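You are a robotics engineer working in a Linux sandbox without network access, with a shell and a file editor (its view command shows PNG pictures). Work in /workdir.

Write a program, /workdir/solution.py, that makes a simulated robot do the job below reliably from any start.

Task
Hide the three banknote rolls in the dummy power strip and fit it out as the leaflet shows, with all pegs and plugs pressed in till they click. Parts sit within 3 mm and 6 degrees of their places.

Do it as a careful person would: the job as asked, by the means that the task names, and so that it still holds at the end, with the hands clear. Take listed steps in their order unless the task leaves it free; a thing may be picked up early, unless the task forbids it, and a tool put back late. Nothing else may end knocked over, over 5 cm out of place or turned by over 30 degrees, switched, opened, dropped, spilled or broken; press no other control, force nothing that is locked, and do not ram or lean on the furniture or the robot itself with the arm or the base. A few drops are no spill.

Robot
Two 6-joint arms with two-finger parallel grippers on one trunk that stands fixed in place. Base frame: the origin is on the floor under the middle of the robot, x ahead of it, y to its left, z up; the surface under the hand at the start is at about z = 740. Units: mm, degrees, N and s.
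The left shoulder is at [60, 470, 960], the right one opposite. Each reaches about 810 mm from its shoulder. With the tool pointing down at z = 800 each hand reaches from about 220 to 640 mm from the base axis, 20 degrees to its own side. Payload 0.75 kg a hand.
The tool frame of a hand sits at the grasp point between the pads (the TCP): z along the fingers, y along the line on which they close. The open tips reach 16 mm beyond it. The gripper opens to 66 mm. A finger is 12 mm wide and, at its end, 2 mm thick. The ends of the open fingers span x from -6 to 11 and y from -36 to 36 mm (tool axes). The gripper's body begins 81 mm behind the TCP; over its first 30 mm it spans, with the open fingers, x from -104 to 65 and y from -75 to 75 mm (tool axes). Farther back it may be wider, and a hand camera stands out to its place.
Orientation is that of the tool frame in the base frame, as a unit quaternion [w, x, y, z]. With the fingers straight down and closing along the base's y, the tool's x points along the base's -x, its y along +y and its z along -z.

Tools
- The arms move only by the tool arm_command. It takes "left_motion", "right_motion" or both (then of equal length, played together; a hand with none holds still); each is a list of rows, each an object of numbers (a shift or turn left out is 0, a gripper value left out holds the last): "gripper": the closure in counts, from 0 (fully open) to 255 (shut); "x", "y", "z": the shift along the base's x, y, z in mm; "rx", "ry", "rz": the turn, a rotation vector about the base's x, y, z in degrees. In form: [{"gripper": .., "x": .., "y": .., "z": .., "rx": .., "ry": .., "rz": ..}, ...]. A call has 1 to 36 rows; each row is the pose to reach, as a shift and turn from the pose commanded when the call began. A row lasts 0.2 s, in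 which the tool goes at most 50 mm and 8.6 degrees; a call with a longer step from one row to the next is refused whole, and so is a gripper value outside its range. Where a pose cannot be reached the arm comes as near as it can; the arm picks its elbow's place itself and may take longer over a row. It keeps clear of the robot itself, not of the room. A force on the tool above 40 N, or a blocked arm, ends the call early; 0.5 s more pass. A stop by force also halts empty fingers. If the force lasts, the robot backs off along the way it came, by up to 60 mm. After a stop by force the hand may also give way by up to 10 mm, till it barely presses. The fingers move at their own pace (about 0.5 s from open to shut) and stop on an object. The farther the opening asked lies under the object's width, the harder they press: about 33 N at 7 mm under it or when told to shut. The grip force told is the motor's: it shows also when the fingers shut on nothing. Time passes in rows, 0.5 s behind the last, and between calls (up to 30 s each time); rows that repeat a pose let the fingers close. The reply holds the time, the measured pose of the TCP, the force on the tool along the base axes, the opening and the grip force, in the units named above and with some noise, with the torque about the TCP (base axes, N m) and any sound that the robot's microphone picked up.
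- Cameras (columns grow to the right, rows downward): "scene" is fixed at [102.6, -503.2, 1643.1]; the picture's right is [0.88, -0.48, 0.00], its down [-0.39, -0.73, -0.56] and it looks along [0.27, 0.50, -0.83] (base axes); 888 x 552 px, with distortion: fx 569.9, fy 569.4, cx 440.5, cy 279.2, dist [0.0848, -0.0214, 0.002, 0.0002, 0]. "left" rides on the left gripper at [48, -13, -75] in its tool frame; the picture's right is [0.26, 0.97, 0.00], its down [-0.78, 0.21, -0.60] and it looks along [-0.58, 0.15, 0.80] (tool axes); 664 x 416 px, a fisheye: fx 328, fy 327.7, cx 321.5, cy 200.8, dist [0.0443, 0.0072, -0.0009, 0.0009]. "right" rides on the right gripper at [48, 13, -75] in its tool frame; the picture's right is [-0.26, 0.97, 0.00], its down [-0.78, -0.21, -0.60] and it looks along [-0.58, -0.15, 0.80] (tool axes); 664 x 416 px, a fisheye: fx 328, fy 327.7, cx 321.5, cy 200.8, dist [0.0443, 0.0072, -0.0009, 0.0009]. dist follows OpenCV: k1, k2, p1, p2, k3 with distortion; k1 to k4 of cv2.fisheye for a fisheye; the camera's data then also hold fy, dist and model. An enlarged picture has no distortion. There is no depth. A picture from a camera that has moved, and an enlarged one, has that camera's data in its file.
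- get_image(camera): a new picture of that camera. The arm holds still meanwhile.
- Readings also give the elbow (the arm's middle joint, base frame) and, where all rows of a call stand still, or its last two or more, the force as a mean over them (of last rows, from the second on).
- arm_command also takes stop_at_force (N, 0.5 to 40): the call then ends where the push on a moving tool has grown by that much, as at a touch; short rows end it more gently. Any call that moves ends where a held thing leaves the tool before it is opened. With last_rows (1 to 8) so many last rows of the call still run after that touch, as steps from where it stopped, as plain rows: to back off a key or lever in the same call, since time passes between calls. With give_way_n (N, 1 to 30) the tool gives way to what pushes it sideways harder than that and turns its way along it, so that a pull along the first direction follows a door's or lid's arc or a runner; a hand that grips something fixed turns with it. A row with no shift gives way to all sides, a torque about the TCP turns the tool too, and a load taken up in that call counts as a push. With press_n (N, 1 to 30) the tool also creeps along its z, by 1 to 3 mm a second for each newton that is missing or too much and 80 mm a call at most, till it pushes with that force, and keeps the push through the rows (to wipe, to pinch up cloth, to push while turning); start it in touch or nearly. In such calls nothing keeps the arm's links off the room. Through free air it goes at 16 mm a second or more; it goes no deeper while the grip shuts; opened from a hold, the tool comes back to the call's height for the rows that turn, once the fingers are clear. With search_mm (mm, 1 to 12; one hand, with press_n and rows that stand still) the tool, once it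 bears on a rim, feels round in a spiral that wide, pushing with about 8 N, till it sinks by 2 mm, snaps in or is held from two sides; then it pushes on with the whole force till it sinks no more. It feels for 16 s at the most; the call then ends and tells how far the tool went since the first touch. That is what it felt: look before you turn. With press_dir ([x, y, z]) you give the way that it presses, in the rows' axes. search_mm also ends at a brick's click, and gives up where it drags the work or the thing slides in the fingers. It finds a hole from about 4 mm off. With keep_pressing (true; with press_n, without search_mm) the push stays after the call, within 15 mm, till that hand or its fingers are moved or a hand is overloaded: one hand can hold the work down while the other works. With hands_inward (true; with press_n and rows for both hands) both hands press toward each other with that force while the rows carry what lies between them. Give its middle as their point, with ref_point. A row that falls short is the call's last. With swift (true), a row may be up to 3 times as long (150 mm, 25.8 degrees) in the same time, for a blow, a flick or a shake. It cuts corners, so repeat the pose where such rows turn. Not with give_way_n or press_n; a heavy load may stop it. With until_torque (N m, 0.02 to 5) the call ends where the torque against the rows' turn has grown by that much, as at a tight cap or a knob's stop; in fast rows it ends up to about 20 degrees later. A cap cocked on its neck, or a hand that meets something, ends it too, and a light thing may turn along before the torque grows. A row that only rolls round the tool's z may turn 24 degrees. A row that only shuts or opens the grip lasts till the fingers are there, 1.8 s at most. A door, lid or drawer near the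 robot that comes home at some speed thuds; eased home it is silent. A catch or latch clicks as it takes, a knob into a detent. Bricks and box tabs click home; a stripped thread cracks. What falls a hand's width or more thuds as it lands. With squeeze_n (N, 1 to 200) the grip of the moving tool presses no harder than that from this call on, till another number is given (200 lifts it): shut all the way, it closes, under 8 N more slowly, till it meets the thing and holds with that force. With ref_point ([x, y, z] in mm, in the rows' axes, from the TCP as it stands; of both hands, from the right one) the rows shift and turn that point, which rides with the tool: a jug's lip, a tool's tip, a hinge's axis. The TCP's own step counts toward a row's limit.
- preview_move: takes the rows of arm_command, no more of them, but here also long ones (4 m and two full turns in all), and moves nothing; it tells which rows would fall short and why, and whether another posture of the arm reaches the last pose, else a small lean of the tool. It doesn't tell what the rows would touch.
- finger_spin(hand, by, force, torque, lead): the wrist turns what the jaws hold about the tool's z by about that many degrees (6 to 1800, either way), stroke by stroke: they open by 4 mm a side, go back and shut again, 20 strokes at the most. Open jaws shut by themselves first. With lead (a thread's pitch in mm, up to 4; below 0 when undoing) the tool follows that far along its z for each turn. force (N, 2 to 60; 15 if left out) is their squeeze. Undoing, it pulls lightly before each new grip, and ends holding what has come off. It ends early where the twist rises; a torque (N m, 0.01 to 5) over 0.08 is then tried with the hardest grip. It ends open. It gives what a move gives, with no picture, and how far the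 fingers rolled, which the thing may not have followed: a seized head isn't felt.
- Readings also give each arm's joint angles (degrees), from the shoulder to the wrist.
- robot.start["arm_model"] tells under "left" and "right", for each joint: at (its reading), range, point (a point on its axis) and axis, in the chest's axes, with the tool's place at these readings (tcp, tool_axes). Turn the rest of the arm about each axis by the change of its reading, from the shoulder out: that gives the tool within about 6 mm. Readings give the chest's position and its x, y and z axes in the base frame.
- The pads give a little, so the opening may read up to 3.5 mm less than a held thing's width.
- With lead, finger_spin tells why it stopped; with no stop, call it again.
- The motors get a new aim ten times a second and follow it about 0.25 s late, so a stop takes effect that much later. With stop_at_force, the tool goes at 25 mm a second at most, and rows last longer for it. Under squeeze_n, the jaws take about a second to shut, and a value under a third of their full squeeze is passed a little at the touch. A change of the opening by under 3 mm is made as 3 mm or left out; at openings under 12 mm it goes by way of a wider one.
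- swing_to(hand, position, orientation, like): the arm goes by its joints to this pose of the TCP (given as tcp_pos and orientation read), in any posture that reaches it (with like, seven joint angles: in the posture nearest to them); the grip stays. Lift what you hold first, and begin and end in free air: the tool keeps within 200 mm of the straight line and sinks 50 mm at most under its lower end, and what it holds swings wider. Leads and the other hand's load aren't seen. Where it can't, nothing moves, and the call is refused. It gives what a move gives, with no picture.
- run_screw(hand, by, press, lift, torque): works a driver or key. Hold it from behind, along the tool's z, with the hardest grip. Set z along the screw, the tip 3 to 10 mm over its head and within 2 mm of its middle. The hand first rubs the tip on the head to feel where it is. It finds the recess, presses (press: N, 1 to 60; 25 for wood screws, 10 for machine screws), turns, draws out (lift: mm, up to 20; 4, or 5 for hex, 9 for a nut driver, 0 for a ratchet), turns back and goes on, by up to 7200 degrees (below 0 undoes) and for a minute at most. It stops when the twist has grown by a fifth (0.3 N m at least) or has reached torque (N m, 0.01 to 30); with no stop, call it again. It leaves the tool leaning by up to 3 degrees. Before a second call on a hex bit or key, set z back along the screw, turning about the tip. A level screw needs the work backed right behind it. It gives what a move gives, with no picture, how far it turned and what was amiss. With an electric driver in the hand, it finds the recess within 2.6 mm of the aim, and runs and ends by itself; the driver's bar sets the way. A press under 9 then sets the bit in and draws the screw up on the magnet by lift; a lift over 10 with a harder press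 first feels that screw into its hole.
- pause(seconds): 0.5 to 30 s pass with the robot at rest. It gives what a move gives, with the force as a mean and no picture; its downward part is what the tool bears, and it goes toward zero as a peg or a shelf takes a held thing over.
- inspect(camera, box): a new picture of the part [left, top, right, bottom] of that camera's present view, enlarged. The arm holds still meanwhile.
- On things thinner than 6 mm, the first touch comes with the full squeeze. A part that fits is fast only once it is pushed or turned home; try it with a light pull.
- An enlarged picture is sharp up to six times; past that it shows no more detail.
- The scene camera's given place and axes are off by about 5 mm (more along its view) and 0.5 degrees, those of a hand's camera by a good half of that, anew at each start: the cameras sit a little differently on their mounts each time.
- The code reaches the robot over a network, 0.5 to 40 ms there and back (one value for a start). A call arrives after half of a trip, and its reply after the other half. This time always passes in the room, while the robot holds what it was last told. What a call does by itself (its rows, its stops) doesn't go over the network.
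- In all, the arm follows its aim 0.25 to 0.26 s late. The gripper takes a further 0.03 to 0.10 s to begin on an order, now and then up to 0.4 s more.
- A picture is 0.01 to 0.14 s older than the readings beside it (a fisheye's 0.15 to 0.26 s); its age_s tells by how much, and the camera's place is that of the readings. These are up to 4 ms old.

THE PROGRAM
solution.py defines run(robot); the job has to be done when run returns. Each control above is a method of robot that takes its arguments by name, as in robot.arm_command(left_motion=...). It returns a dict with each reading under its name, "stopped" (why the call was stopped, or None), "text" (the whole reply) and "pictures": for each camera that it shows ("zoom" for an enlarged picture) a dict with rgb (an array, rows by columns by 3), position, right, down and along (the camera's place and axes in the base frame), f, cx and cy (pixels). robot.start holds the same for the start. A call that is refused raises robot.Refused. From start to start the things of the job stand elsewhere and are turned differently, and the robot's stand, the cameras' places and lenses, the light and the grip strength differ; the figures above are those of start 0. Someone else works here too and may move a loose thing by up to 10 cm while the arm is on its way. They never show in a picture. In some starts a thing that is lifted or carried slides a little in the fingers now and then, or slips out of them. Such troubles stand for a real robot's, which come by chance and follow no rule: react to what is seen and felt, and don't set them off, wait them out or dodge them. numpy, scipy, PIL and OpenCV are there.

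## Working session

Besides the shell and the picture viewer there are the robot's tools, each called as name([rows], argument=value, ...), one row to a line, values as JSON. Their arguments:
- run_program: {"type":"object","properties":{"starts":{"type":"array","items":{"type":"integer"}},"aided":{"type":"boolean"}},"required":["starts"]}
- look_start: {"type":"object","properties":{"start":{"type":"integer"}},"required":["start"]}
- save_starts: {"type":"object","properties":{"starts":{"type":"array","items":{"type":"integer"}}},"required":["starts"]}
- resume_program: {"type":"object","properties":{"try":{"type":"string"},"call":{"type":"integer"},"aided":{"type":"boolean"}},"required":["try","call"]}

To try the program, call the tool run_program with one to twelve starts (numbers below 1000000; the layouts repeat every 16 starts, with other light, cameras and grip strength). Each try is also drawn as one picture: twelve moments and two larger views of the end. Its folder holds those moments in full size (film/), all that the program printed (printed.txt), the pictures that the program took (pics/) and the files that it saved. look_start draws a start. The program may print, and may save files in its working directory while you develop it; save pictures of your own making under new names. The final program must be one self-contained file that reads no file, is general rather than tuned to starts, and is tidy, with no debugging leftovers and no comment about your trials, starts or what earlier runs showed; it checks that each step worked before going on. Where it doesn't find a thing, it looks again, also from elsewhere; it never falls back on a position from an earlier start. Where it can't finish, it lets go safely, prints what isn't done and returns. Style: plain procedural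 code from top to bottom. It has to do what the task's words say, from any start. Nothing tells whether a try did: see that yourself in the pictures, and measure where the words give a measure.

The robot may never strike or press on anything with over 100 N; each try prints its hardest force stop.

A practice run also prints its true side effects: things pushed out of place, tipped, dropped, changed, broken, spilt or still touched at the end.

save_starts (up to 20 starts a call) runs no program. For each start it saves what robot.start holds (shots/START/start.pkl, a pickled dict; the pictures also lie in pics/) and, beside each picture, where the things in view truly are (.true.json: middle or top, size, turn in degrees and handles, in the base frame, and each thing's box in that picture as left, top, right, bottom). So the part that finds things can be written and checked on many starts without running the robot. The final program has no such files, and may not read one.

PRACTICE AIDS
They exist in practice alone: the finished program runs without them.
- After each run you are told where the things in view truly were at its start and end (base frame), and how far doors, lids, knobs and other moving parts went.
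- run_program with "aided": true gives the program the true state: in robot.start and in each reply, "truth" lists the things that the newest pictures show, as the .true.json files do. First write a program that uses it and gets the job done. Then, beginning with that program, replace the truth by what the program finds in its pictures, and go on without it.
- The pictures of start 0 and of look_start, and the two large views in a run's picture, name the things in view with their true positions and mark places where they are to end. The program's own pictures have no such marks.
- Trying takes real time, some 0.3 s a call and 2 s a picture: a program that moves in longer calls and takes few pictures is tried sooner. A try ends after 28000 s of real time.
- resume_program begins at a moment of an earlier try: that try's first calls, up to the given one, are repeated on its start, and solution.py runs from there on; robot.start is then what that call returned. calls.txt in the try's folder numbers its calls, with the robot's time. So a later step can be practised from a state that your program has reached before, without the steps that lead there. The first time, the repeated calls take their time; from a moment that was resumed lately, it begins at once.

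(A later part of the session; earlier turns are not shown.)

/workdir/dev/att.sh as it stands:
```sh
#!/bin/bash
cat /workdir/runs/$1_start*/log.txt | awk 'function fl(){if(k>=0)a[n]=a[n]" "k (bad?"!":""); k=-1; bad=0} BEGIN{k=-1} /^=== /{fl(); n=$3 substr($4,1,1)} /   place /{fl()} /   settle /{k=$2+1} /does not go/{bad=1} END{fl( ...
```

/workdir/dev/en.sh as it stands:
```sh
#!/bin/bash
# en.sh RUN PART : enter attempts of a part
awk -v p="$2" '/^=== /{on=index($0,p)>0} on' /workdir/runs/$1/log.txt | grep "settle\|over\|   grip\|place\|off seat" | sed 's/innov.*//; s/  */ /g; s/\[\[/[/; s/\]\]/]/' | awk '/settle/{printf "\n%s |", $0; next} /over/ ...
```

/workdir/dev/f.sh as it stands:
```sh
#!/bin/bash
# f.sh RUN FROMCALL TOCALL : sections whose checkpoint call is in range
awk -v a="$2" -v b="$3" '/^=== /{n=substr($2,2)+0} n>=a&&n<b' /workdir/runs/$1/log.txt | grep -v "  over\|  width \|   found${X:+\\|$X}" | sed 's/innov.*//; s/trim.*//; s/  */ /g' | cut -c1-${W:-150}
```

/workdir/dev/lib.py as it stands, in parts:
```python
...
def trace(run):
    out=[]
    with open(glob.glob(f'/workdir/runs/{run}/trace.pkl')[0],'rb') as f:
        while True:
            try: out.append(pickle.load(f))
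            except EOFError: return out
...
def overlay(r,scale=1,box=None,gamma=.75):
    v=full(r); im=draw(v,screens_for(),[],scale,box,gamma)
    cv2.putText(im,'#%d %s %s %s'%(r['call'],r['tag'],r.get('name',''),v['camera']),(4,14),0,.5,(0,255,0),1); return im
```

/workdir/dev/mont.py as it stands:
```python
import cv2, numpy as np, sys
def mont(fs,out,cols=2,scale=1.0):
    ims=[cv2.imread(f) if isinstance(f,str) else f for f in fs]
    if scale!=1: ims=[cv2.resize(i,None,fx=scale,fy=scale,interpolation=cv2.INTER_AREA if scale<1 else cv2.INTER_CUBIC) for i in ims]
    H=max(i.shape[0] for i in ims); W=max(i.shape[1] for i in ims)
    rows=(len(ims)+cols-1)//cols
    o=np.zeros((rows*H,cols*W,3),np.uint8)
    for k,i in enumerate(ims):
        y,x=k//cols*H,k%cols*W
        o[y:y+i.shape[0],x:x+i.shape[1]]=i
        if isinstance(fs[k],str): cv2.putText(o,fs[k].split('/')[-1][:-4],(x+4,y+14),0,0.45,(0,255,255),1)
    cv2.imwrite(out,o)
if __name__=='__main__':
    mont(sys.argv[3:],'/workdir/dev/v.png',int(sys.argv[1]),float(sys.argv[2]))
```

run_program(starts=[5,6,7,8,9,11,12,13,14,15], aided=true)

```text
start 5: the program ran to its end; ended at 2350 s after 1357 calls; force stops 0; side effects: none; picture: runs/028_start5/film.png
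truly, at the start (base frame, mm): blue banknote roll middle [568.0, 295.0, 759.0], turned 0.0 degrees; blue banknote roll middle [508.0, 295.0, 759.0], turned 0.0 degrees; blue banknote roll middle [448.0, 295.0, 759.0], turned 0.0 degrees; socket deck middle [435.0, 50.0, 756.0], turned -90.0 degrees; switch insert middle [388.0, 339.0, 762.0], turned -8.0 degrees; red socket insert middle [416.0, 432.0, 760.0], turned -13.0 degrees; yellow socket insert middle [755.0, 368.0, 752.0], turned 168.0 degrees; green socket insert middle [309.0, 438.0, 760.0], turned -72.0 degrees; blue socket insert middle [579.0, 438.0, 760.0], turned 51.0 degrees; face frame middle [345.0, 30.0, 754.0], turned -90.0 degrees; locking peg middle [413.0, -325.0, 757.0], turned 75.0 degrees; locking peg middle [406.0, -248.0, 757.0], turned 83.0 degrees; phone charger middle [522.0, -280.0, 761.0], turned 170.0 degrees; mains adaptor middle [610.0, -323.0, 764.0], turned -112.0 degrees; night light middle [596.0, -199.0, 769.0], turned -38.0 degrees; mosquito repeller middle [304.0, -262.0, 768.0], turned -170.0 degrees
truly, at the end (base frame, mm): socket deck middle [524.0, 45.0, 782.0], turned -90.0 degrees; switch insert middle [524.0, 154.0, 797.0], turned 90.0 degrees; red socket insert middle [524.0, 99.0, 795.0], turned 90.0 degrees; yellow socket insert middle [524.0, 45.0, 795.0], turned 90.0 degrees; green socket insert middle [524.0, -8.0, 795.0], turned 90.0 degrees; blue socket insert middle [524.0, -62.0, 795.0], turned 90.0 degrees; face frame middle [524.0, 46.0, 796.0], turned -90.0 degrees; locking peg middle [525.0, 193.0, 792.0], turned 64.0 degrees; phone charger middle [524.0, 100.0, 819.0], turned 90.0 degrees; mains adaptor middle [524.0, 45.0, 822.0], turned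 90.0 degrees; night light middle [524.0, -9.0, 819.0], turned -90.0 degrees; mosquito repeller middle [524.0, -63.0, 812.0], turned -90.0 degrees; usb lamp middle [524.0, 101.0, 866.0], turned -90.0 degrees
repeller: it is not where it was
repeller: it is not where it was
repeller: it is not where it was
stick: it does not go into its seat
The rolls are hidden and the power strip is fitted out.

start 6: the program ran to its end; ended at 3536 s after 2292 calls; force stops 0; side effects: none; picture: runs/028_start6/film.png
truly, at the start (base frame, mm): blue banknote roll middle [568.0, 295.0, 759.0], turned 0.0 degrees; blue banknote roll middle [508.0, 295.0, 759.0], turned 0.0 degrees; blue banknote roll middle [448.0, 295.0, 759.0], turned 0.0 degrees; socket deck middle [435.0, 50.0, 756.0], turned -90.0 degrees; switch insert middle [391.0, 367.0, 762.0], turned 95.0 degrees; red socket insert middle [328.0, 364.0, 760.0], turned 86.0 degrees; yellow socket insert middle [634.0, 357.0, 756.0], turned 87.0 degrees; green socket insert middle [568.0, 420.0, 760.0], turned -90.0 degrees; blue socket insert middle [487.0, 428.0, 760.0], turned -54.0 degrees; face frame middle [343.0, 50.0, 754.0], turned -90.0 degrees; locking peg middle [596.0, -323.0, 755.0], turned 116.0 degrees; locking peg middle [299.0, -244.0, 757.0], turned 50.0 degrees; phone charger middle [518.0, -270.0, 761.0], turned 170.0 degrees; mains adaptor middle [415.0, -197.0, 764.0], turned 153.0 degrees; night light middle [657.0, -207.0, 761.0], turned 34.0 degrees; mosquito repeller middle [301.0, -321.0, 768.0], turned 166.0 degrees
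truly, at the end (base frame, mm): socket deck middle [530.0, 49.0, 782.0], turned -90.0 degrees; switch insert middle [530.0, 156.0, 797.0], turned 90.0 degrees; red socket insert middle [530.0, 103.0, 795.0], turned -91.0 degrees; yellow socket insert middle [531.0, 48.0, 795.0], turned 0.0 degrees; green socket insert middle [530.0, -5.0, 795.0], turned -90.0 degrees; blue socket insert middle [530.0, -59.0, 795.0], turned -90.0 degrees; face frame middle [530.0, 49.0, 796.0], turned -90.0 degrees; locking peg middle [530.0, 197.0, 791.0], turned 81.0 degrees; locking peg middle [530.0, -99.0, 792.0], turned -110.0 degrees; phone charger middle [530.0, 103.0, 819.0], turned 89.0 degrees; mains adaptor middle [379.0, 131.0, 764.0], turned -61.0 degrees; night light middle [530.0, -4.0, 819.0], turned 90.0 degrees; mosquito repeller middle [530.0, -60.0, 813.0], turned -90.0 degrees; usb lamp middle [359.0, -315.0, 778.0], turned -90.0 degrees
adaptor: it does not go into its seat
adaptor: it does not go into its seat
adaptor: it does not go into its seat
adaptor: it does not go into its seat
adaptor: it does not go into its seat
adaptor: it does not go into its seat
adaptor: it does not go into its seat
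adaptor: it does not go into its seat
adaptor: it does not go into its seat
adaptor: it does not go into its seat
Not done: adaptor, stick.

start 7: the program ran to its end; ended at 1994 s after 1155 calls; force stops 1, the hardest at 40 N; side effects: none; picture: runs/028_start7/film.png
truly, at the start (base frame, mm): blue banknote roll middle [568.0, 295.0, 759.0], turned 0.0 degrees; blue banknote roll middle [508.0, 295.0, 759.0], turned 0.0 degrees; blue banknote roll middle [448.0, 295.0, 759.0], turned 0.0 degrees; socket deck middle [435.0, 50.0, 756.0], turned -90.0 degrees; switch insert middle [398.0, 347.0, 762.0], turned 180.0 degrees; red socket insert middle [366.0, 446.0, 760.0], turned -50.0 degrees; yellow socket insert middle [596.0, 400.0, 760.0], turned 100.0 degrees; green socket insert middle [309.0, 273.0, 760.0], turned 4.0 degrees; blue socket insert middle [458.0, 445.0, 760.0], turned -114.0 degrees; face frame middle [343.0, 50.0, 754.0], turned -90.0 degrees; locking peg middle [416.0, -262.0, 757.0], turned 94.0 degrees; locking peg middle [295.0, -234.0, 751.0], turned 121.0 degrees; phone charger middle [558.0, -275.0, 779.0], turned -90.0 degrees; mains adaptor middle [296.0, -310.0, 764.0], turned 176.0 degrees; night light middle [660.0, -208.0, 761.0], turned 45.0 degrees; mosquito repeller middle [481.0, -337.0, 768.0], turned -108.0 degrees
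truly, at the end (base frame, mm): socket deck middle [526.0, 47.0, 782.0], turned -90.0 degrees; switch insert middle [526.0, 155.0, 797.0], turned 90.0 degrees; red socket insert middle [526.0, 102.0, 795.0], turned 90.0 degrees; yellow socket insert middle [526.0, 48.0, 795.0], turned 90.0 degrees; green socket insert middle [526.0, -7.0, 795.0], turned 90.0 degrees; blue socket insert middle [526.0, -61.0, 795.0], turned -90.0 degrees; face frame middle [526.0, 47.0, 796.0], turned -90.0 degrees; locking peg middle [526.0, 196.0, 791.0], turned 79.0 degrees; locking peg middle [526.0, -100.0, 791.0], turned -61.0 degrees; phone charger middle [526.0, 103.0, 819.0], turned 90.0 degrees; mains adaptor middle [526.0, 47.0, 822.0], turned -90.0 degrees; night light middle [526.0, -7.0, 818.0], turned -90.0 degrees; mosquito repeller middle [526.0, -61.0, 813.0], turned -90.0 degrees; usb lamp middle [525.0, 103.0, 867.0], turned -91.0 degrees
right peg: it is not where it was
adaptor: it slipped out of the fingers
The rolls are hidden and the power strip is fitted out.

start 8: the program ran to its end; ended at 2427 s after 1358 calls; force stops 4, the hardest at 40 N; side effects: none; picture: runs/028_start8/film.png
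truly, at the start (base frame, mm): blue banknote roll middle [568.0, 295.0, 759.0], turned 0.0 degrees; blue banknote roll middle [508.0, 295.0, 759.0], turned 0.0 degrees; blue banknote roll middle [448.0, 295.0, 759.0], turned 0.0 degrees; socket deck middle [435.0, 50.0, 756.0], turned -90.0 degrees; switch insert middle [332.0, 439.0, 762.0], turned -112.0 degrees; red socket insert middle [412.0, 376.0, 760.0], turned 113.0 degrees; yellow socket insert middle [679.0, 359.0, 752.0], turned -27.0 degrees; green socket insert middle [402.0, 454.0, 760.0], turned 60.0 degrees; blue socket insert middle [542.0, 446.0, 760.0], turned 154.0 degrees; face frame middle [345.0, 80.0, 754.0], turned -93.0 degrees; locking peg middle [367.0, -119.0, 757.0], turned 161.0 degrees; locking peg middle [317.0, -275.0, 757.0], turned 101.0 degrees; phone charger middle [570.0, -312.0, 761.0], turned -86.0 degrees; mains adaptor middle [433.0, -347.0, 764.0], turned -43.0 degrees; night light middle [529.0, -209.0, 768.0], turned 119.0 degrees; mosquito repeller middle [427.0, -163.0, 768.0], turned -40.0 degrees
truly, at the end (base frame, mm): socket deck middle [527.0, 48.0, 782.0], turned -90.0 degrees; switch insert middle [527.0, 156.0, 797.0], turned 90.0 degrees; red socket insert middle [526.0, 102.0, 795.0], turned -90.0 degrees; yellow socket insert middle [527.0, 48.0, 795.0], turned -90.0 degrees; green socket insert middle [527.0, -6.0, 795.0], turned 90.0 degrees; blue socket insert middle [526.0, -60.0, 795.0], turned 90.0 degrees; face frame middle [526.0, 48.0, 796.0], turned -90.0 degrees; locking peg middle [527.0, -100.0, 791.0], turned -101.0 degrees; locking peg middle [527.0, 196.0, 791.0], turned 81.0 degrees; phone charger middle [526.0, 103.0, 819.0],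 turned 90.0 degrees; mains adaptor middle [527.0, 47.0, 822.0], turned 90.0 degrees; night light middle [527.0, -6.0, 819.0], turned -90.0 degrees; mosquito repeller middle [526.0, -60.0, 813.0], turned -90.0 degrees; usb lamp middle [526.0, 103.0, 866.0], turned -92.0 degrees
deck: it is not where it was
repeller: it is not where it was
repeller: it is not where it was
repeller: it is not where it was
repeller: it is not where it was
repeller: it is not where it was
repeller: it is not where it was
The rolls are hidden and the power strip is fitted out.

start 9: the program ran to its end; ended at 2311 s after 1329 calls; force stops 4, the hardest at 40 N; side effects: none; picture: runs/028_start9/film.png
truly, at the start (base frame, mm): blue banknote roll middle [618.0, 345.0, 759.0], turned 0.0 degrees; blue banknote roll middle [558.0, 345.0, 759.0], turned 0.0 degrees; blue banknote roll middle [498.0, 345.0, 759.0], turned 0.0 degrees; socket deck middle [485.0, 100.0, 756.0], turned -90.0 degrees; switch insert middle [394.0, 374.0, 762.0], turned 6.0 degrees; red socket insert middle [538.0, 480.0, 760.0], turned 60.0 degrees; yellow socket insert middle [762.0, 402.0, 752.0], turned -134.0 degrees; green socket insert middle [384.0, 474.0, 760.0], turned 3.0 degrees; blue socket insert middle [416.0, 308.0, 760.0], turned 88.0 degrees; face frame middle [393.0, 100.0, 754.0], turned -90.0 degrees; locking peg middle [452.0, -300.0, 757.0], turned 160.0 degrees; locking peg middle [518.0, -251.0, 757.0], turned 81.0 degrees; phone charger middle [689.0, -214.0, 753.0], turned -10.0 degrees; mains adaptor middle [632.0, -280.0, 764.0], turned 54.0 degrees; night light middle [598.0, -93.0, 769.0], turned -175.0 degrees; mosquito repeller middle [348.0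, -263.0, 768.0], turned 175.0 degrees
truly, at the end (base frame, mm): socket deck middle [576.0, 99.0, 782.0], turned -90.0 degrees; switch insert middle [576.0, 206.0, 797.0], turned 90.0 degrees; red socket insert middle [576.0, 153.0, 795.0], turned -90.0 degrees; yellow socket insert middle [576.0, 99.0, 795.0], turned 90.0 degrees; blue socket insert middle [576.0, -10.0, 795.0], turned -90.0 degrees; face frame middle [576.0, 98.0, 796.0], turned -90.0 degrees; locking peg middle [577.0, 247.0, 791.0], turned 109.0 degrees; locking peg middle [577.0, -49.0, 792.0], turned -119.0 degrees; phone charger middle [576.0, 153.0, 819.0], turned -90.0 degrees; mains adaptor middle [576.0, 99.0, 822.0], turned 90.0 degrees; night light middle [577.0, 44.0, 819.0], turned -90.0 degrees; mosquito repeller middle [576.0, -11.0, 814.0], turned -90.0 degrees; usb lamp middle [576.0, 153.0, 866.0], turned -91.0 degrees
solution.py:1481: RuntimeWarning: divide by zero encountered in scalar divide
  seen = max(seen, area / np.sum(faces[:, 7] * np.sum(sight * faces[:, 3:6], 1).clip(1e-3) * outer))
blue socket: it is not where it was
charger: the fingers did not shut on it as planned
repeller: it is not where it was
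The rolls are hidden and the power strip is fitted out.

start 11: the program ran to its end; ended at 1811 s after 1034 calls; force stops 1, the hardest at 40 N; side effects: none; picture: runs/028_start11/film.png
truly, at the start (base frame, mm): blue banknote roll middle [568.0, 295.0, 759.0], turned 0.0 degrees; blue banknote roll middle [508.0, 295.0, 759.0], turned 0.0 degrees; blue banknote roll middle [448.0, 295.0, 759.0], turned 0.0 degrees; socket deck middle [435.0, 50.0, 756.0], turned -90.0 degrees; switch insert middle [390.0, 252.0, 762.0], turned 21.0 degrees; red socket insert middle [395.0, 357.0, 760.0], turned 79.0 degrees; yellow socket insert middle [683.0, 355.0, 752.0], turned 116.0 degrees; green socket insert middle [302.0, 386.0, 760.0], turned -96.0 degrees; blue socket insert middle [476.0, 442.0, 760.0], turned -46.0 degrees; face frame middle [343.0, 50.0, 754.0], turned -90.0 degrees; locking peg middle [436.0, -353.0, 757.0], turned 131.0 degrees; locking peg middle [326.0, -304.0, 757.0], turned -162.0 degrees; phone charger middle [514.0, -293.0, 761.0], turned 26.0 degrees; mains adaptor middle [463.0, -190.0, 782.0], turned -90.0 degrees; night light middle [590.0, -160.0, 768.0], turned -12.0 degrees; mosquito repeller middle [409.0, -303.0, 768.0], turned -148.0 degrees
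truly, at the end (base frame, mm): socket deck middle [527.0, 50.0, 782.0], turned -90.0 degrees; switch insert middle [527.0, 158.0, 797.0], turned 90.0 degrees; red socket insert middle [527.0, 104.0, 795.0], turned 90.0 degrees; yellow socket insert middle [527.0, 50.0, 795.0], turned 90.0 degrees; green socket insert middle [527.0, -4.0, 795.0], turned -90.0 degrees; blue socket insert middle [526.0, -58.0, 795.0], turned -90.0 degrees; face frame middle [527.0, 50.0, 796.0], turned -90.0 degrees; locking peg middle [527.0, 198.0, 791.0], turned 84.0 degrees; phone charger middle [527.0, 104.0, 819.0], turned 90.0 degrees; mains adaptor middle [527.0, 49.0, 822.0], turned -90.0 degrees; night light middle [527.0, -3.0, 819.0], turned 90.0 degrees; mosquito repeller middle [526.0, -58.0, 813.0], turned -90.0 degrees; usb lamp middle [527.0, 104.0, 866.0], turned -92.0 degrees
The rolls are hidden and the power strip is fitted out.

start 12: the program ran to its end; ended at 1783 s after 1010 calls; force stops 2, the hardest at 40 N; side effects: none; picture: runs/028_start12/film.png
truly, at the start (base frame, mm): blue banknote roll middle [518.0, 245.0, 759.0], turned 0.0 degrees; blue banknote roll middle [458.0, 245.0, 759.0], turned 0.0 degrees; blue banknote roll middle [398.0, 245.0, 759.0], turned 0.0 degrees; socket deck middle [385.0, 0.0, 756.0], turned -90.0 degrees; switch insert middle [281.0, 413.0, 762.0], turned -138.0 degrees; red socket insert middle [349.0, 319.0, 760.0], turned -57.0 degrees; yellow socket insert middle [520.0, 332.0, 760.0], turned 82.0 degrees; green socket insert middle [553.0, 405.0, 760.0], turned -80.0 degrees; blue socket insert middle [443.0, 360.0, 760.0], turned -90.0 degrees; face frame middle [293.0, 0.0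, 754.0], turned -90.0 degrees; locking peg middle [350.0, -356.0, 757.0], turned 124.0 degrees; locking peg middle [381.0, -324.0, 757.0], turned 14.0 degrees; phone charger middle [483.0, -387.0, 761.0], turned 162.0 degrees; mains adaptor middle [417.0, -401.0, 764.0], turned -111.0 degrees; night light middle [605.0, -237.0, 760.0], turned 4.0 degrees; mosquito repeller middle [430.0, -279.0, 768.0], turned 173.0 degrees
truly, at the end (base frame, mm): socket deck middle [476.0, -4.0, 782.0], turned -90.0 degrees; switch insert middle [476.0, 104.0, 797.0], turned -90.0 degrees; red socket insert middle [476.0, 50.0, 795.0], turned 90.0 degrees; yellow socket insert middle [476.0, -4.0, 795.0], turned 90.0 degrees; green socket insert middle [476.0, -57.0, 795.0], turned -90.0 degrees; blue socket insert middle [476.0, -111.0, 795.0], turned -90.0 degrees; face frame middle [476.0, -4.0, 796.0], turned -90.0 degrees; locking peg middle [476.0, -151.0, 792.0], turned -72.0 degrees; locking peg middle [476.0, 145.0, 792.0], turned -120.0 degrees; phone charger middle [476.0, 49.0, 819.0], turned -90.0 degrees; mains adaptor middle [476.0, -5.0, 822.0], turned 90.0 degrees; night light middle [476.0, -58.0, 819.0], turned 90.0 degrees; mosquito repeller middle [476.0, -112.0, 813.0], turned -90.0 degrees; usb lamp middle [475.0, 49.0, 867.0], turned 90.0 degrees
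roll 2: it slid in the fingers
blue socket: it is not where it was
The rolls are hidden and the power strip is fitted out.

start 13: the program ran to its end; ended at 3146 s after 1999 calls; force stops 15, the hardest at 66 N; side effects: none; picture: runs/028_start13/film.png
truly, at the start (base frame, mm): blue banknote roll middle [568.0, 245.0, 759.0], turned 0.0 degrees; blue banknote roll middle [508.0, 245.0, 759.0], turned 0.0 degrees; blue banknote roll middle [448.0, 245.0, 759.0], turned 0.0 degrees; socket deck middle [435.0, 0.0, 756.0], turned -90.0 degrees; switch insert middle [325.0, 240.0, 762.0], turned 172.0 degrees; red socket insert middle [391.0, 340.0, 760.0], turned -93.0 degrees; yellow socket insert middle [627.0, 312.0, 757.0], turned 173.0 degrees; green socket insert middle [304.0, 371.0, 760.0], turned 24.0 degrees; blue socket insert middle [541.0, 394.0, 760.0], turned -131.0 degrees; face frame middle [343.0, 0.0, 754.0], turned -90.0 degrees; locking peg middle [377.0, -313.0, 757.0], turned 57.0 degrees; locking peg middle [271.0, -327.0, 762.0], turned 173.0 degrees; phone charger middle [684.0, -335.0, 753.0], turned 145.0 degrees; mains adaptor middle [498.0, -393.0, 764.0], turned -64.0 degrees; night light middle [525.0, -279.0, 768.0], turned 176.0 degrees; mosquito repeller middle [438.0, -201.0, 768.0], turned -88.0 degrees
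truly, at the end (base frame, mm): blue banknote roll middle [534.0, -3.0, 767.0], turned -86.0 degrees; blue banknote roll middle [536.0, -85.0, 769.0], turned -86.0 degrees; blue banknote roll middle [533.0, 79.0, 765.0], turned -2.0 degrees; socket deck middle [451.0, 4.0, 756.0], turned -87.0 degrees; switch insert middle [327.0, 241.0, 762.0], turned 172.0 degrees; red socket insert middle [393.0, 341.0, 760.0], turned -93.0 degrees; yellow socket insert middle [633.0, 313.0, 756.0], turned -180.0 degrees; green socket insert middle [306.0, 372.0, 760.0], turned 25.0 degrees; blue socket insert middle [543.0, 395.0, 760.0], turned -131.0 degrees; face frame middle [346.0, 1.0, 754.0], turned -90.0 degrees; locking peg middle [374.0, -316.0, 757.0], turned 141.0 degrees; locking peg middle [271.0, -327.0, 762.0], turned 173.0 degrees; phone charger middle [684.0, -335.0, 753.0], turned 145.0 degrees; mains adaptor middle [502.0, -392.0, 764.0], turned -64.0 degrees; night light middle [529.0, -275.0, 768.0], turned 87.0 degrees; mosquito repeller middle [441.0, -200.0, 768.0], turned -84.0 degrees
deck: it does not go into its seat
deck: it does not go into its seat
deck: it does not go into its seat
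deck: it does not go into its seat
deck: it slid in the fingers
deck: it slid in the fingers
deck: it slid in the fingers
deck: it slid in the fingers
deck: it slid in the fingers
deck: it slid in the fingers
deck: it slid in the fingers
deck: it slid in the fingers
deck: it slid in the fingers
deck: it slid in the fingers
deck: it does not go into its seat
deck: it slid in the fingers
deck: it slid in the fingers
deck: it slid in the fingers
deck: it does not go into its seat
deck: it slid in the fingers
deck: there is no way to take it
deck: there is no way to take it
deck: there is no way to take it
deck: there is no way to take it
deck: there is no way to take it
deck: there is no way to take it
deck: there is no way to take it
deck: there is no way to take it
deck: there is no way to take it
deck: there is no way to take it
deck: there is no way to take it
deck: there is no way to take it
deck: there is no way to take it
deck: there is no way to take it
deck: there is no way to take it
deck: there is no way to take it
deck: there is no way to take it
deck: there is no way to take it
deck: there is no way to take it
deck: there is no way to take it
deck: there is no way to take it
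deck: there is no way to take it
deck: there is no way to take it
deck: there is no way to take it
deck: there is no way to take it
deck: there is no way to take it
deck: there is no way to take it
deck: there is no way to take it
deck: there is no way to take it
deck: there is no way to take it
deck: there is no way to take it
deck: there is no way to take it
deck: there is no way to take it
deck: there is no way to take it
deck: there is no way to take it
deck: there is no way to take it
deck: there is no way to take it
deck: there is no way to take it
deck: there is no way to take it
deck: there is no way to take it
deck: there is no way to take it
deck: there is no way to take it
deck: there is no way to take it
deck: there is no way to take it
deck: there is no way to take it
Not done: deck, switch, red socket, yellow socket, green socket, blue socket, frame, left peg, right peg, charger, adaptor, night light, repeller, stick.

start 14: the program ran to its end; ended at 3384 s after 1703 calls; force stops 6, the hardest at 40 N; side effects: none; picture: runs/028_start14/film.png
truly, at the start (base frame, mm): blue banknote roll middle [618.0, 245.0, 759.0], turned 0.0 degrees; blue banknote roll middle [558.0, 245.0, 759.0], turned 0.0 degrees; blue banknote roll middle [498.0, 245.0, 759.0], turned 0.0 degrees; socket deck middle [485.0, 0.0, 756.0], turned -90.0 degrees; switch insert middle [381.0, 231.0, 762.0], turned 52.0 degrees; red socket insert middle [478.0, 319.0, 760.0], turned 12.0 degrees; yellow socket insert middle [614.0, 349.0, 760.0], turned -160.0 degrees; green socket insert middle [355.0, 333.0, 760.0], turned -149.0 degrees; blue socket insert middle [542.0, 406.0, 760.0], turned 109.0 degrees; face frame middle [393.0, 0.0, 754.0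], turned -90.0 degrees; locking peg middle [451.0, -197.0, 757.0], turned -167.0 degrees; locking peg middle [338.0, -121.0, 751.0], turned 142.0 degrees; phone charger middle [575.0, -308.0, 761.0], turned 161.0 degrees; mains adaptor middle [639.0, -391.0, 764.0], turned -117.0 degrees; night light middle [701.0, -274.0, 761.0], turned 42.0 degrees; mosquito repeller middle [505.0, -376.0, 768.0], turned -17.0 degrees
truly, at the end (base frame, mm): socket deck middle [578.0, -4.0, 782.0], turned -90.0 degrees; switch insert middle [578.0, 105.0, 797.0], turned -90.0 degrees; red socket insert middle [578.0, 50.0, 795.0], turned -90.0 degrees; yellow socket insert middle [578.0, -3.0, 795.0], turned -90.0 degrees; green socket insert middle [578.0, -57.0, 795.0], turned -90.0 degrees; blue socket insert middle [578.0, -111.0, 795.0], turned 90.0 degrees; face frame middle [578.0, -3.0, 796.0], turned -90.0 degrees; locking peg middle [578.0, -151.0, 792.0], turned -111.0 degrees; locking peg middle [578.0, 145.0, 792.0], turned 111.0 degrees; phone charger middle [578.0, 51.0, 825.0], turned 90.0 degrees; mains adaptor middle [578.0, -4.0, 822.0], turned 90.0 degrees; night light middle [578.0, -57.0, 819.0], turned -90.0 degrees; mosquito repeller middle [578.0, -112.0, 813.0], turned -90.0 degrees; usb lamp middle [408.0, -367.0, 778.0], turned -90.0 degrees
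blue socket: it is not where it was
charger: it slid in the fingers
charger: it slipped out of the fingers
charger: it is not where it was
charger: it is not where it was
charger: it is not where it was
charger: it is not where it was
charger: it is not where it was
charger: it is not where it was
charger: it is not where it was
charger: it is not where it was
charger: it is not where it was
charger: it is not where it was
charger: it is not where it was
charger: it is not where it was
charger: it is not where it was
charger: it is not where it was
charger: it is not where it was
charger: it is not where it was
charger: it is not where it was
charger: it is not where it was
Not done: charger, stick.

start 15: the program ran to its end; ended at 1814 s after 1027 calls; force stops 0; side effects: none; picture: runs/028_start15/film.png
truly, at the start (base frame, mm): blue banknote roll middle [568.0, 295.0, 759.0], turned 0.0 degrees; blue banknote roll middle [508.0, 295.0, 759.0], turned 0.0 degrees; blue banknote roll middle [448.0, 295.0, 759.0], turned 0.0 degrees; socket deck middle [435.0, 50.0, 756.0], turned -90.0 degrees; switch insert middle [380.0, 277.0, 762.0], turned -173.0 degrees; red socket insert middle [435.0, 386.0, 760.0], turned 79.0 degrees; yellow socket insert middle [752.0, 360.0, 752.0], turned -90.0 degrees; green socket insert middle [326.0, 368.0, 760.0], turned -144.0 degrees; blue socket insert middle [559.0, 418.0, 760.0], turned -58.0 degrees; face frame middle [343.0, 50.0, 754.0], turned -90.0 degrees; locking peg middle [545.0, -332.0, 757.0], turned 123.0 degrees; locking peg middle [392.0, -199.0, 757.0], turned -171.0 degrees; phone charger middle [595.0, -286.0, 761.0], turned 146.0 degrees; mains adaptor middle [466.0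, -338.0, 764.0], turned 106.0 degrees; night light middle [521.0, -151.0, 769.0], turned -97.0 degrees; mosquito repeller middle [309.0, -318.0, 768.0], turned -169.0 degrees
truly, at the end (base frame, mm): socket deck middle [527.0, 49.0, 782.0], turned -90.0 degrees; switch insert middle [527.0, 157.0, 797.0], turned 90.0 degrees; red socket insert middle [527.0, 103.0, 795.0], turned -90.0 degrees; yellow socket insert middle [527.0, 49.0, 795.0], turned -90.0 degrees; green socket insert middle [527.0, -5.0, 795.0], turned -90.0 degrees; blue socket insert middle [527.0, -59.0, 795.0], turned -90.0 degrees; face frame middle [527.0, 49.0, 796.0], turned -90.0 degrees; locking peg middle [527.0, 198.0, 792.0], turned 67.0 degrees; locking peg middle [527.0, -98.0, 791.0], turned -134.0 degrees; phone charger middle [527.0, 104.0, 819.0], turned 90.0 degrees; mains adaptor middle [527.0, 50.0, 822.0], turned 90.0 degrees; night light middle [527.0, -5.0, 819.0], turned -90.0 degrees; mosquito repeller middle [527.0, -59.0, 813.0], turned -90.0 degrees; usb lamp middle [527.0, 105.0, 867.0], turned -91.0 degrees
The rolls are hidden and the power strip is fitted out.
```

```bash
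cd /workdir; cp -r src old/src_028; dev/att.sh 028; X="settle\|grip\|miss\|widths" dev/f.sh 028_start13 0 330 | head -70
```

```text
adaptorc  1 1 1 1 1 9! 9! 9! 9! 9! 9! 9! 9! 9! 9! 1 1 1
blues  1 1 1 1 1 1 2 1 2 1
chargerc  1 1 1 1 1 1 1 1 1
deckc  1 1 9! 9! 9! 9! 4 3 9! 3 9! 1 1 1 1 1 1 1
framec  1 1 1 1 1 1 1 7 1
greens  1 1 1 1 1 1 1 2 1
leftp  1 1 1 1 1 1 1 1 1
nightl  1 1 1 1 1 1 2 3 1
reds  1 1 1 1 1 2 1 1 1
repellerc  1 1 1 1 1 1 1 1 8
rightp  1 1 1 1 1 1 1 1 1
stickc  1 2 1 9! 1 1 1 1
switchc  1 1 2 1 3 1 1 3 1
yellows  1 1 1 1 1 1 1 1 1
=== #58 roll 1 clock 146.8 cpu 39.11
roll 1 0 146.8
 close roll 1 0.9 0.99
 off seat [-79.92 164.39 -3.86 -0.5 0.01 -0.2 ] 0
 plan 2.25 8 22 [('left', ([-0. , -0.1, -1. ]))] [-79.92 246.39 11.14]
 there roll 1 1.0 0.9
 there roll 1 1.0 0.91
 place True 2 3.62 2.14
 there roll 1 1.0 0.88
 off seat [-0.5 1.25 0.47 -1.31 0.12 0.06] 0
=== #97 roll 2 clock 207.9 cpu 41.68
roll 2 0 207.9
 close roll 2 0.92 0.98
 off seat [ 40.39 246.16 -4.07 -0.28 -0.01 -0.02] 0
 plan 3.92 8 22 [('left', ([-0. , -0.5 , -0.86]))] [ 40.39 246.16 10.93]
 there roll 2 1.0 0.83
 there roll 2 1.0 0.94
 place True 2 9.39 3.33
 there roll 2 1.0 0.82
 off seat [ 0.75 -0.23 0.36 0.83 -0.07 -0.24] 0
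=== #136 roll 3 clock 271.6 cpu 44.27
roll 3 0 271.6
 close roll 3 0.92 0.99
 off seat [-19.52 327.94 -3.69 -0.62 0.01 -0.15] 0
 plan 4.5 8 22 [('left', ([ 0. , 0.16, -0.99]))] [-19.52 245.94 11.31]
 there roll 3 0.99 0.93
 there roll 3 1.0 0.99
 place False 8 0.0 4.41
roll 3 1 321.6
 close roll 3 0.89 0.99
 off seat [-93.16 53.54 12.98 -0.16 -0.05 -89.74] 0
 plan 2.53 8 22 [('right', ([ 0.17, -0. , -0.99]))] [-93.16 -28.46 27.98]
 there roll 3 0.99 0.94
 there roll 3 1.0 0.89
 place True 2 3.18 1.96
 there roll 3 1.0 0.92
 off seat [ 0.08 0.05 0.67 1.96 -0.02 -0.21] 0
 check roll 1 0.98 0.83
 check roll 2 0.98 0.76
 check roll 3 0.98 0.73
=== #216 deck clock 425.9 cpu 58.91
deck 0 425.9
 close deck 1.01 0.93
 off seat [-92.99 0.23 -25.86 0.02 0.57 -0.06] 0
 plan 1.13 8 58 [('left', ([-0.01, -0.42, -0.91])), ('right', ([-0.01, 0.42, -0.91]))] [-92.99 0.23 -0.16]
 there deck 0.43 1.03
 there deck 0.43 0.99
 there deck 0.4 1.0
 there deck 0.4 0.94
 place True 8 0 0
 SETBACK it does not go into its seat
deck 1 612.2
 place True 8 0 0
 SETBACK it does not go into its seat
deck 2 760.7
 place True 8 0 0
 SETBACK it does not go into its seat
 place False 8 0 0
deck 3 941.2
 close deck 1.0 1.0
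 off seat [-96.78 -1.11 -26.26 -0.02 0.78 1.32] 0
 plan 1.14 8 58 [('left', ([-0. , -0.42, -0.91])), ('right', ([-0.02, 0.42, -0.91]))] [-96.78 -1.11 -0.56]
 there deck 0.43 1.02
 there deck 0.44 0.95
 there deck 0.4 0.99
 there deck 0.42 0.97
 place True 8 0 0
 #688 arm_command stopped in row 3 (right hand): the force on the tool passed its limit at 47 N (the readings are from after the stop); the commanded 
 #711 arm_command stopped in row 3 (right hand): the force on the tool passed its limit at 50 N (the readings are from after the stop); the commanded 
 SETBACK it does not go into its seat
```

```bash
cd /workdir/dev; export OMP_NUM_THREADS=1; cat > t.py <<'E'
from lib import *
R=trace('028_start13'); ims=[]
for r in R:
    if r['call']<420 and r['truth']:
        T=r['truth']; T=T['things'] if isinstance(T,dict) else T
        print(r['call'],r['tag'],r.get('name'),r.get('hand'),[(t['name'].split()[-1],np.round(t['middle'],1).tolist(),t.get('turn')) for t in T if 'roll' in t['name'] or 'deck' in t['name']]) if r['call']>130 and (r['call']<262 or r['call']%4==0) else 0
for c in (205,209,215,246,252,259):
    r=min(R,key=lambda r:abs(r['call']-c)); ims.append(overlay(r,1))
mont(ims,'v.png',2,1)
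E
python t.py | cut -c1-250; ./en.sh 028_start13 deck | head -30
```

```text
 off seat [-92.99 0.23 -25.86 0.02 0.57 -0.06] 0
 grip left 1.0 1.0 [ 0.49 -0.47 -0.56 0.94 0.3 0.24] 
 grip right 0.51 0.51 [ 0.83 0.6 -1.11 0.01 0.5 0.4 ] 
 place True 8 0 0
 grip left 1.01 1.01 [ 0.16 0.04 -0.23 0.17 0.12 0.1 ] 
 grip right 0.35 0.35 [ 0.11 -0.15 0.04 0.05 0.05 -0.01] 
 grip left 1.0 1.0 [-0.06 -0.03 0.08 0.12 -0.05 0.06] 
 grip right 0.4 0.4 [ 0.35 -0.18 -0.47 0.07 0.23 -0.02] 
 grip left 1.0 1.0 [-0.01 -0. 0.01 0.06 -0.01 0.03] 
 grip right 0.48 0.48 [ 0.24 -0.13 -0.35 0.01 0.16 -0.04] 
 settle 0 0.67 [-0.3 -0. ] | [-0.35 -0.37 4.44] [-0.36 -0.42 4.57] [ 0.12 -0.3 3.35] [ 0.02 -0.4 4.08] [ 0.27 -0.31 0.73] [ 0.54 -0.46 4.12] [ 0.6 -0.08 0.41] [ 0.94 -0.28 4. ]
 grip left 0.97 0.97 [ 0.25 0.21 -0.47 -0.04 0.22 0.07] 
 grip right 0.48 0.81 [-0.13 -2.74 0.19 0.83 -0.24 0.06] 
 settle 1 0.5 [-0.7 -0. ] | [-1.97 -0.2 2.98] [-0.76 -0.66 4.65] [-1.38 -0.14 1.83] [ 0.27 -0.5 4.4 ] [-0.71 0.09 1.21] [ 0.97 -0.34 4.16] [-0.58 0.05 1.12] [ 1.18 -0.32 4.17]
 settle 2 1.08 [-0.8 -0.6] | [-1.42 -0.23 3.47] [-0.24 -0.43 4.49] [-0.99 -0.36 2.97] [ 0.54 -0.59 4.35] [-0.83 -0.29 1.07] [ 0.75 -0.57 4.36] [-0.56 -0.39 0.86] [ 1.03 -0.52 4.28]
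 grip left 1.0 1.0 [ 0.08 -0.1 -0.15 0.07 0.07 -0. ] 
 grip right 0.85 0.85 [ 0.7 -0.08 -1.35 0.01 0.69 0.03] 
 settle 3 0.92 [-0.8 0.6] | [-1.29 0.77 3.48] [ 0.12 0.12 5.4 ] [-1.12 1.26 1.45] [ 0.94 0.55 4.97] [-0.41 1.12 0.3 ] [ 1.75 0.45 3.84] [-0.27 1.01 0.01] [ 1.89 0.46 3.8 ]
 grip left 1.0 1.0 [ 0.13 0.02 -0.26 0.03 0.12 0.02] 
 grip right 0.88 0.88 [-0.04 0.1 0.06 -0.08 0. 0.03] 
 settle 4 1.57 [-1.3 -0. ] | [-1.76 -0.36 4.47] [-0.62 -0.86 4.22] [-1.21 -0.56 3.57] [-0.17 -0.98 3.93] [ 0.01 -0.1 2.16] [-0.14 -0.76 3.38] [ 0.35 -0.48 -0.11] [ 0.01 -0.58 3.11]
 settle 5 1.28 [ 0. -0.] | [ 0.4 -0.15 5.44] [-0.52 -0.13 3.98] [-0.19 -0.26 2.99] [-0.43 -0.06 3.89] [-0.46 -0.02 1.2 ] [-0.26 0.07 3.99] [ 0.72 -0.1 0.19] [ 0.62 -0.06 4.03]
 grip left 1.01 1.01 [-0.01 -0. -0.03 0.04 0.01 0.03] 
 grip right 0.82 0.82 [ 0.3 -0.21 -0.57 0.05 0.27 -0.06] 
 settle 6 0.25 [-0.8 -1.1] | [-2.4 -1.29 3.51] [-1.3 -1.42 4.11] [-1.54 -0.98 2.7 ] [-0.2 -1.38 4.23] [-0.72 -1.48 0.96] [ 1.3 -1.56 3.86] [ 0.24 -1.69 0.09] [ 1.36 -1.57 3.88]
 grip left 0.99 0.99 [-0.05 0.03 0.02 0.04 -0.02 0.04] 
 grip right 0.85 0.85 [ 0.23 -0.12 -0.45 0.04 0.23 -0.03] 
 settle 7 0.64 [-0.8 1.1] | [-0.83 1.54 4.78] [ 0.09 1.43 5.31] [-0.9 0.86 2.52] [ 1.32 0.89 3.79] [-1.27 0.67 1.07] [ 1.73 0.73 3.66] [-0.55 0.89 0.08] [ 2.42 1.06 3.74]
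 settle 8 1.23 [0.5 0. ] | [ 0.37 -0.32 2.51] [ 1.11 -0.19 5.14] [ 0.88 -0.35 2.29] [ 0.75 -0.35 3.75] [ 1.65 -0.46 1.69] [ 1.17 -0.13 3.75] [ 1.25 -0.22 0.09] [ 1.2 0.08 3.87]Traceback (most recent call last):
  File "/workdir/dev/t.py", line 6, in <module>
    print(r['call'],r['tag'],r.get('name'),r.get('hand'),[(t['name'].split()[-1],np.round(t['middle'],1).tolist(),t.get('turn')) for t in T if 'roll' in t['name'] or 'deck' in t['name']]) if r['call']>130 and (r['call']<262 or r['call']%4==0) else 0
                                                                                          ~^^^^^^^^^^
KeyError: 'middle'
```

View /workdir/dev/v.png

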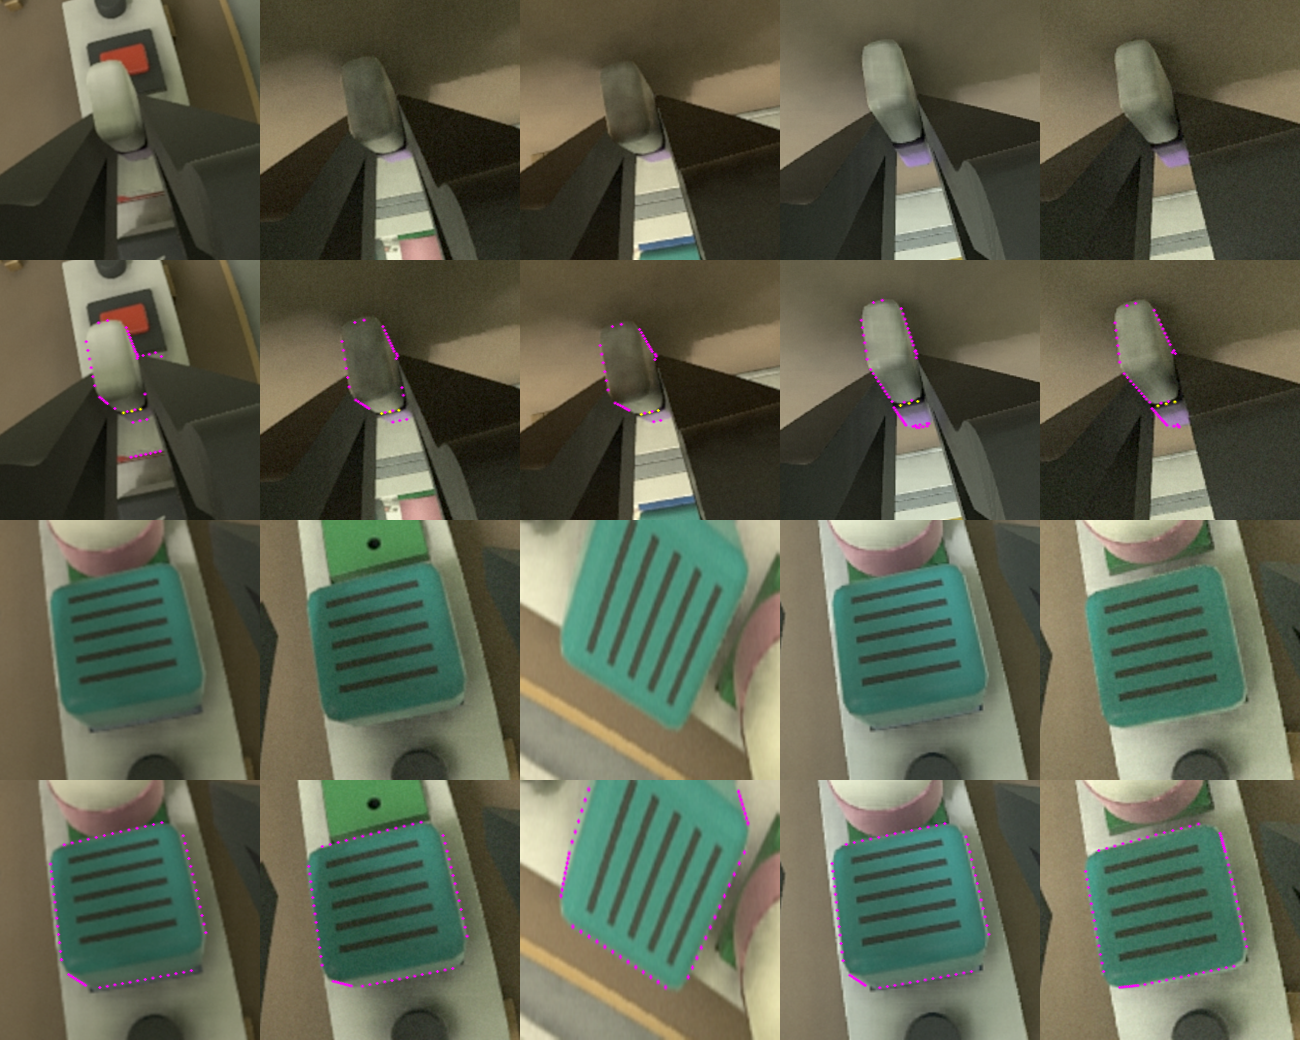

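```bash
cd /workdir/dev; export OMP_NUM_THREADS=1; cat >> lib.py <<'E'
def things(r):
    T=r['truth']; return (T['things'] if isinstance(T,dict) else T) or []
def tru(r,*words):
    return [(t['name'].split()[-1],[t[k] for k in t if k not in ('name','box','size','handles')]) for t in things(r) if any(w in t['name'] for w in words)]
E
cat > t.py <<'E'
from lib import *
R=trace('028_start13'); ims=[]
print(things(R[30])[:1])
for r in R:
    if 130<r['call']<300 and r['truth'] and r.get('hand')=='right': print(r['call'],r['tag'],r.get('name'),tru(r,'roll','deck'))
for c in (212,215,240,247,253,260):
    r=min([r for r in R if r['hand']=='right' or c==212],key=lambda r:abs(r['call']-c)); ims.append(overlay(r,1))
mont(ims,'v.png',2,1)
E
python t.py | cut -c1-250
```

```text
[{'name': 'blue banknote roll', 'centre': [568.0, 245.0, 759.0], 'size': [22.0, 22.0, 65.0], 'yaw': 0.0, 'tilt': 90, 'foot_top_z': [748.0, 770.0]}]
170 at at  [('roll', [[528.0, 0.0, 763.0], -180.0, 90, [750.0, 776.0]]), ('roll', [[434.0, -29.0, 775.0], -90.0, 90, [764.0, 786.0]]), ('roll', [[527.0, 83.0, 763.0], 0.0, 90, [749.0, 777.0]]), ('deck', [[435.0, 0.0, 756.0], -90.0, 0, [748.0, 764.0]]
172 watch roll 3 [('roll', [[528.0, 0.0, 763.0], -180.0, 90, [750.0, 776.0]]), ('roll', [[434.0, -29.0, 775.0], -90.0, 90, [764.0, 786.0]]), ('roll', [[527.0, 83.0, 763.0], 0.0, 90, [749.0, 777.0]]), ('deck', [[435.0, 0.0, 756.0], -90.0, 0, [748.0, 7
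177 watch roll 3 [('roll', [[528.0, 0.0, 763.0], -180.0, 90, [750.0, 776.0]]), ('roll', [[434.0, -29.0, 775.0], -90.0, 90, [764.0, 786.0]]), ('roll', [[527.0, 83.0, 763.0], 0.0, 90, [749.0, 777.0]]), ('deck', [[435.0, 0.0, 756.0], -90.0, 0, [748.0, 7
188 load roll 3 [('roll', [[528.0, 0.0, 763.0], -180.0, 90, [750.0, 776.0]]), ('roll', [[436.0, -26.0, 801.0], -81.0, 90, [790.0, 812.0]]), ('roll', [[527.0, 83.0, 763.0], 0.0, 90, [749.0, 777.0]]), ('deck', [[435.0, 0.0, 756.0], -90.0, 0, [748.0, 76
191 load roll 3 [('roll', [[528.0, 0.0, 763.0], -180.0, 90, [750.0, 776.0]]), ('roll', [[532.0, -76.0, 807.0], -95.0, 89, [796.0, 819.0]]), ('roll', [[527.0, 83.0, 763.0], 0.0, 90, [749.0, 777.0]]), ('deck', [[435.0, 0.0, 756.0], -90.0, 0, [748.0, 76
196 load roll 3 [('roll', [[528.0, 0.0, 763.0], -180.0, 90, [750.0, 776.0]]), ('roll', [[527.0, -82.0, 785.0], -48.0, 88, [773.0, 797.0]]), ('roll', [[527.0, 83.0, 763.0], 0.0, 90, [749.0, 777.0]]), ('deck', [[435.0, 0.0, 756.0], -90.0, 0, [748.0, 76
200 load roll 3 [('roll', [[528.0, 0.0, 763.0], -180.0, 90, [750.0, 776.0]]), ('roll', [[527.0, -82.0, 777.0], -33.0, 89, [766.0, 789.0]]), ('roll', [[527.0, 83.0, 763.0], 0.0, 90, [749.0, 777.0]]), ('deck', [[435.0, 0.0, 756.0], -90.0, 0, [748.0, 76
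209 watch roll 3 [('roll', [[529.0, 0.0, 763.0], -180.0, 90, [750.0, 776.0]]), ('roll', [[528.0, -82.0, 763.0], 0.0, 90, [752.0, 774.0]]), ('roll', [[527.0, 83.0, 763.0], 0.0, 90, [749.0, 777.0]]), ('deck', [[435.0, 0.0, 756.0], -90.0, 0, [748.0, 764
215 at at  [('roll', [[529.0, 0.0, 763.0], -180.0, 90, [750.0, 776.0]]), ('roll', [[528.0, -82.0, 763.0], 0.0, 90, [752.0, 774.0]]), ('roll', [[527.0, 83.0, 763.0], 0.0, 90, [749.0, 777.0]]), ('deck', [[435.0, 0.0, 756.0], -90.0, 0, [748.0, 764.0]])]
218 at at  [('roll', [[529.0, 0.0, 763.0], -180.0, 90, [750.0, 776.0]]), ('roll', [[528.0, -82.0, 763.0], 0.0, 90, [752.0, 774.0]]), ('roll', [[527.0, 83.0, 763.0], 0.0, 90, [749.0, 777.0]]), ('deck', [[435.0, 0.0, 756.0], -90.0, 0, [748.0, 764.0]])]
222 watch deck [('roll', [[529.0, 0.0, 763.0], -180.0, 90, [750.0, 776.0]]), ('roll', [[528.0, -82.0, 763.0], 0.0, 90, [752.0, 774.0]]), ('roll', [[527.0, 83.0, 763.0], 0.0, 90, [749.0, 777.0]]), ('deck', [[435.0, 0.0, 756.0], -90.0, 0, [748.0, 764.0
227 watch deck [('roll', [[529.0, 0.0, 763.0], -180.0, 90, [750.0, 776.0]]), ('roll', [[528.0, -82.0, 763.0], 0.0, 90, [752.0, 774.0]]), ('roll', [[527.0, 83.0, 763.0], 0.0, 90, [749.0, 777.0]]), ('deck', [[435.0, 0.0, 756.0], -90.0, 0, [748.0, 764.0
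240 load deck [('roll', [[529.0, 0.0, 763.0], -180.0, 90, [750.0, 776.0]]), ('roll', [[528.0, -82.0, 763.0], 0.0, 90, [752.0, 774.0]]), ('roll', [[527.0, 83.0, 763.0], 0.0, 90, [749.0, 777.0]]), ('deck', [[435.0, 0.0, 777.0], -91.0, 0, [769.0, 786.0]
244 load deck [('roll', [[529.0, 0.0, 763.0], -180.0, 90, [750.0, 776.0]]), ('roll', [[528.0, -82.0, 763.0], 0.0, 90, [752.0, 774.0]]), ('roll', [[527.0, 83.0, 763.0], 0.0, 90, [749.0, 777.0]]), ('deck', [[529.0, 1.0, 837.0], -91.0, 0, [828.0, 845.0]
250 load deck [('roll', [[529.0, 0.0, 763.0], -180.0, 90, [750.0, 776.0]]), ('roll', [[528.0, -82.0, 763.0], 0.0, 90, [752.0, 774.0]]), ('roll', [[527.0, 83.0, 763.0], 0.0, 90, [749.0, 777.0]]), ('deck', [[525.0, 0.0, 796.0], -90.0, 1, [787.0, 805.0]
255 load deck [('roll', [[529.0, 0.0, 763.0], -180.0, 90, [750.0, 776.0]]), ('roll', [[528.0, -82.0, 763.0], 0.0, 90, [752.0, 774.0]]), ('roll', [[527.0, 83.0, 763.0], 0.0, 90, [749.0, 777.0]]), ('deck', [[527.0, 0.0, 789.0], -90.0, 1, [781.0, 798.0]
268 load deck [('roll', [[529.0, 0.0, 763.0], -180.0, 90, [750.0, 776.0]]), ('roll', [[528.0, -82.0, 763.0], 0.0, 90, [752.0, 774.0]]), ('roll', [[527.0, 83.0, 763.0], 0.0, 90, [749.0, 777.0]]), ('deck', [[528.0, 1.0, 789.0], -90.0, 1, [780.0, 799.0]
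292 load deck [('roll', [[529.0, 0.0, 763.0], -180.0, 90, [750.0, 776.0]]), ('roll', [[528.0, -81.0, 763.0], 0.0, 90, [752.0, 774.0]]), ('roll', [[527.0, 83.0, 763.0], 0.0, 90, [749.0, 777.0]]), ('deck', [[529.0, 2.0, 789.0], -90.0, 1, [779.0, 799.0]
```

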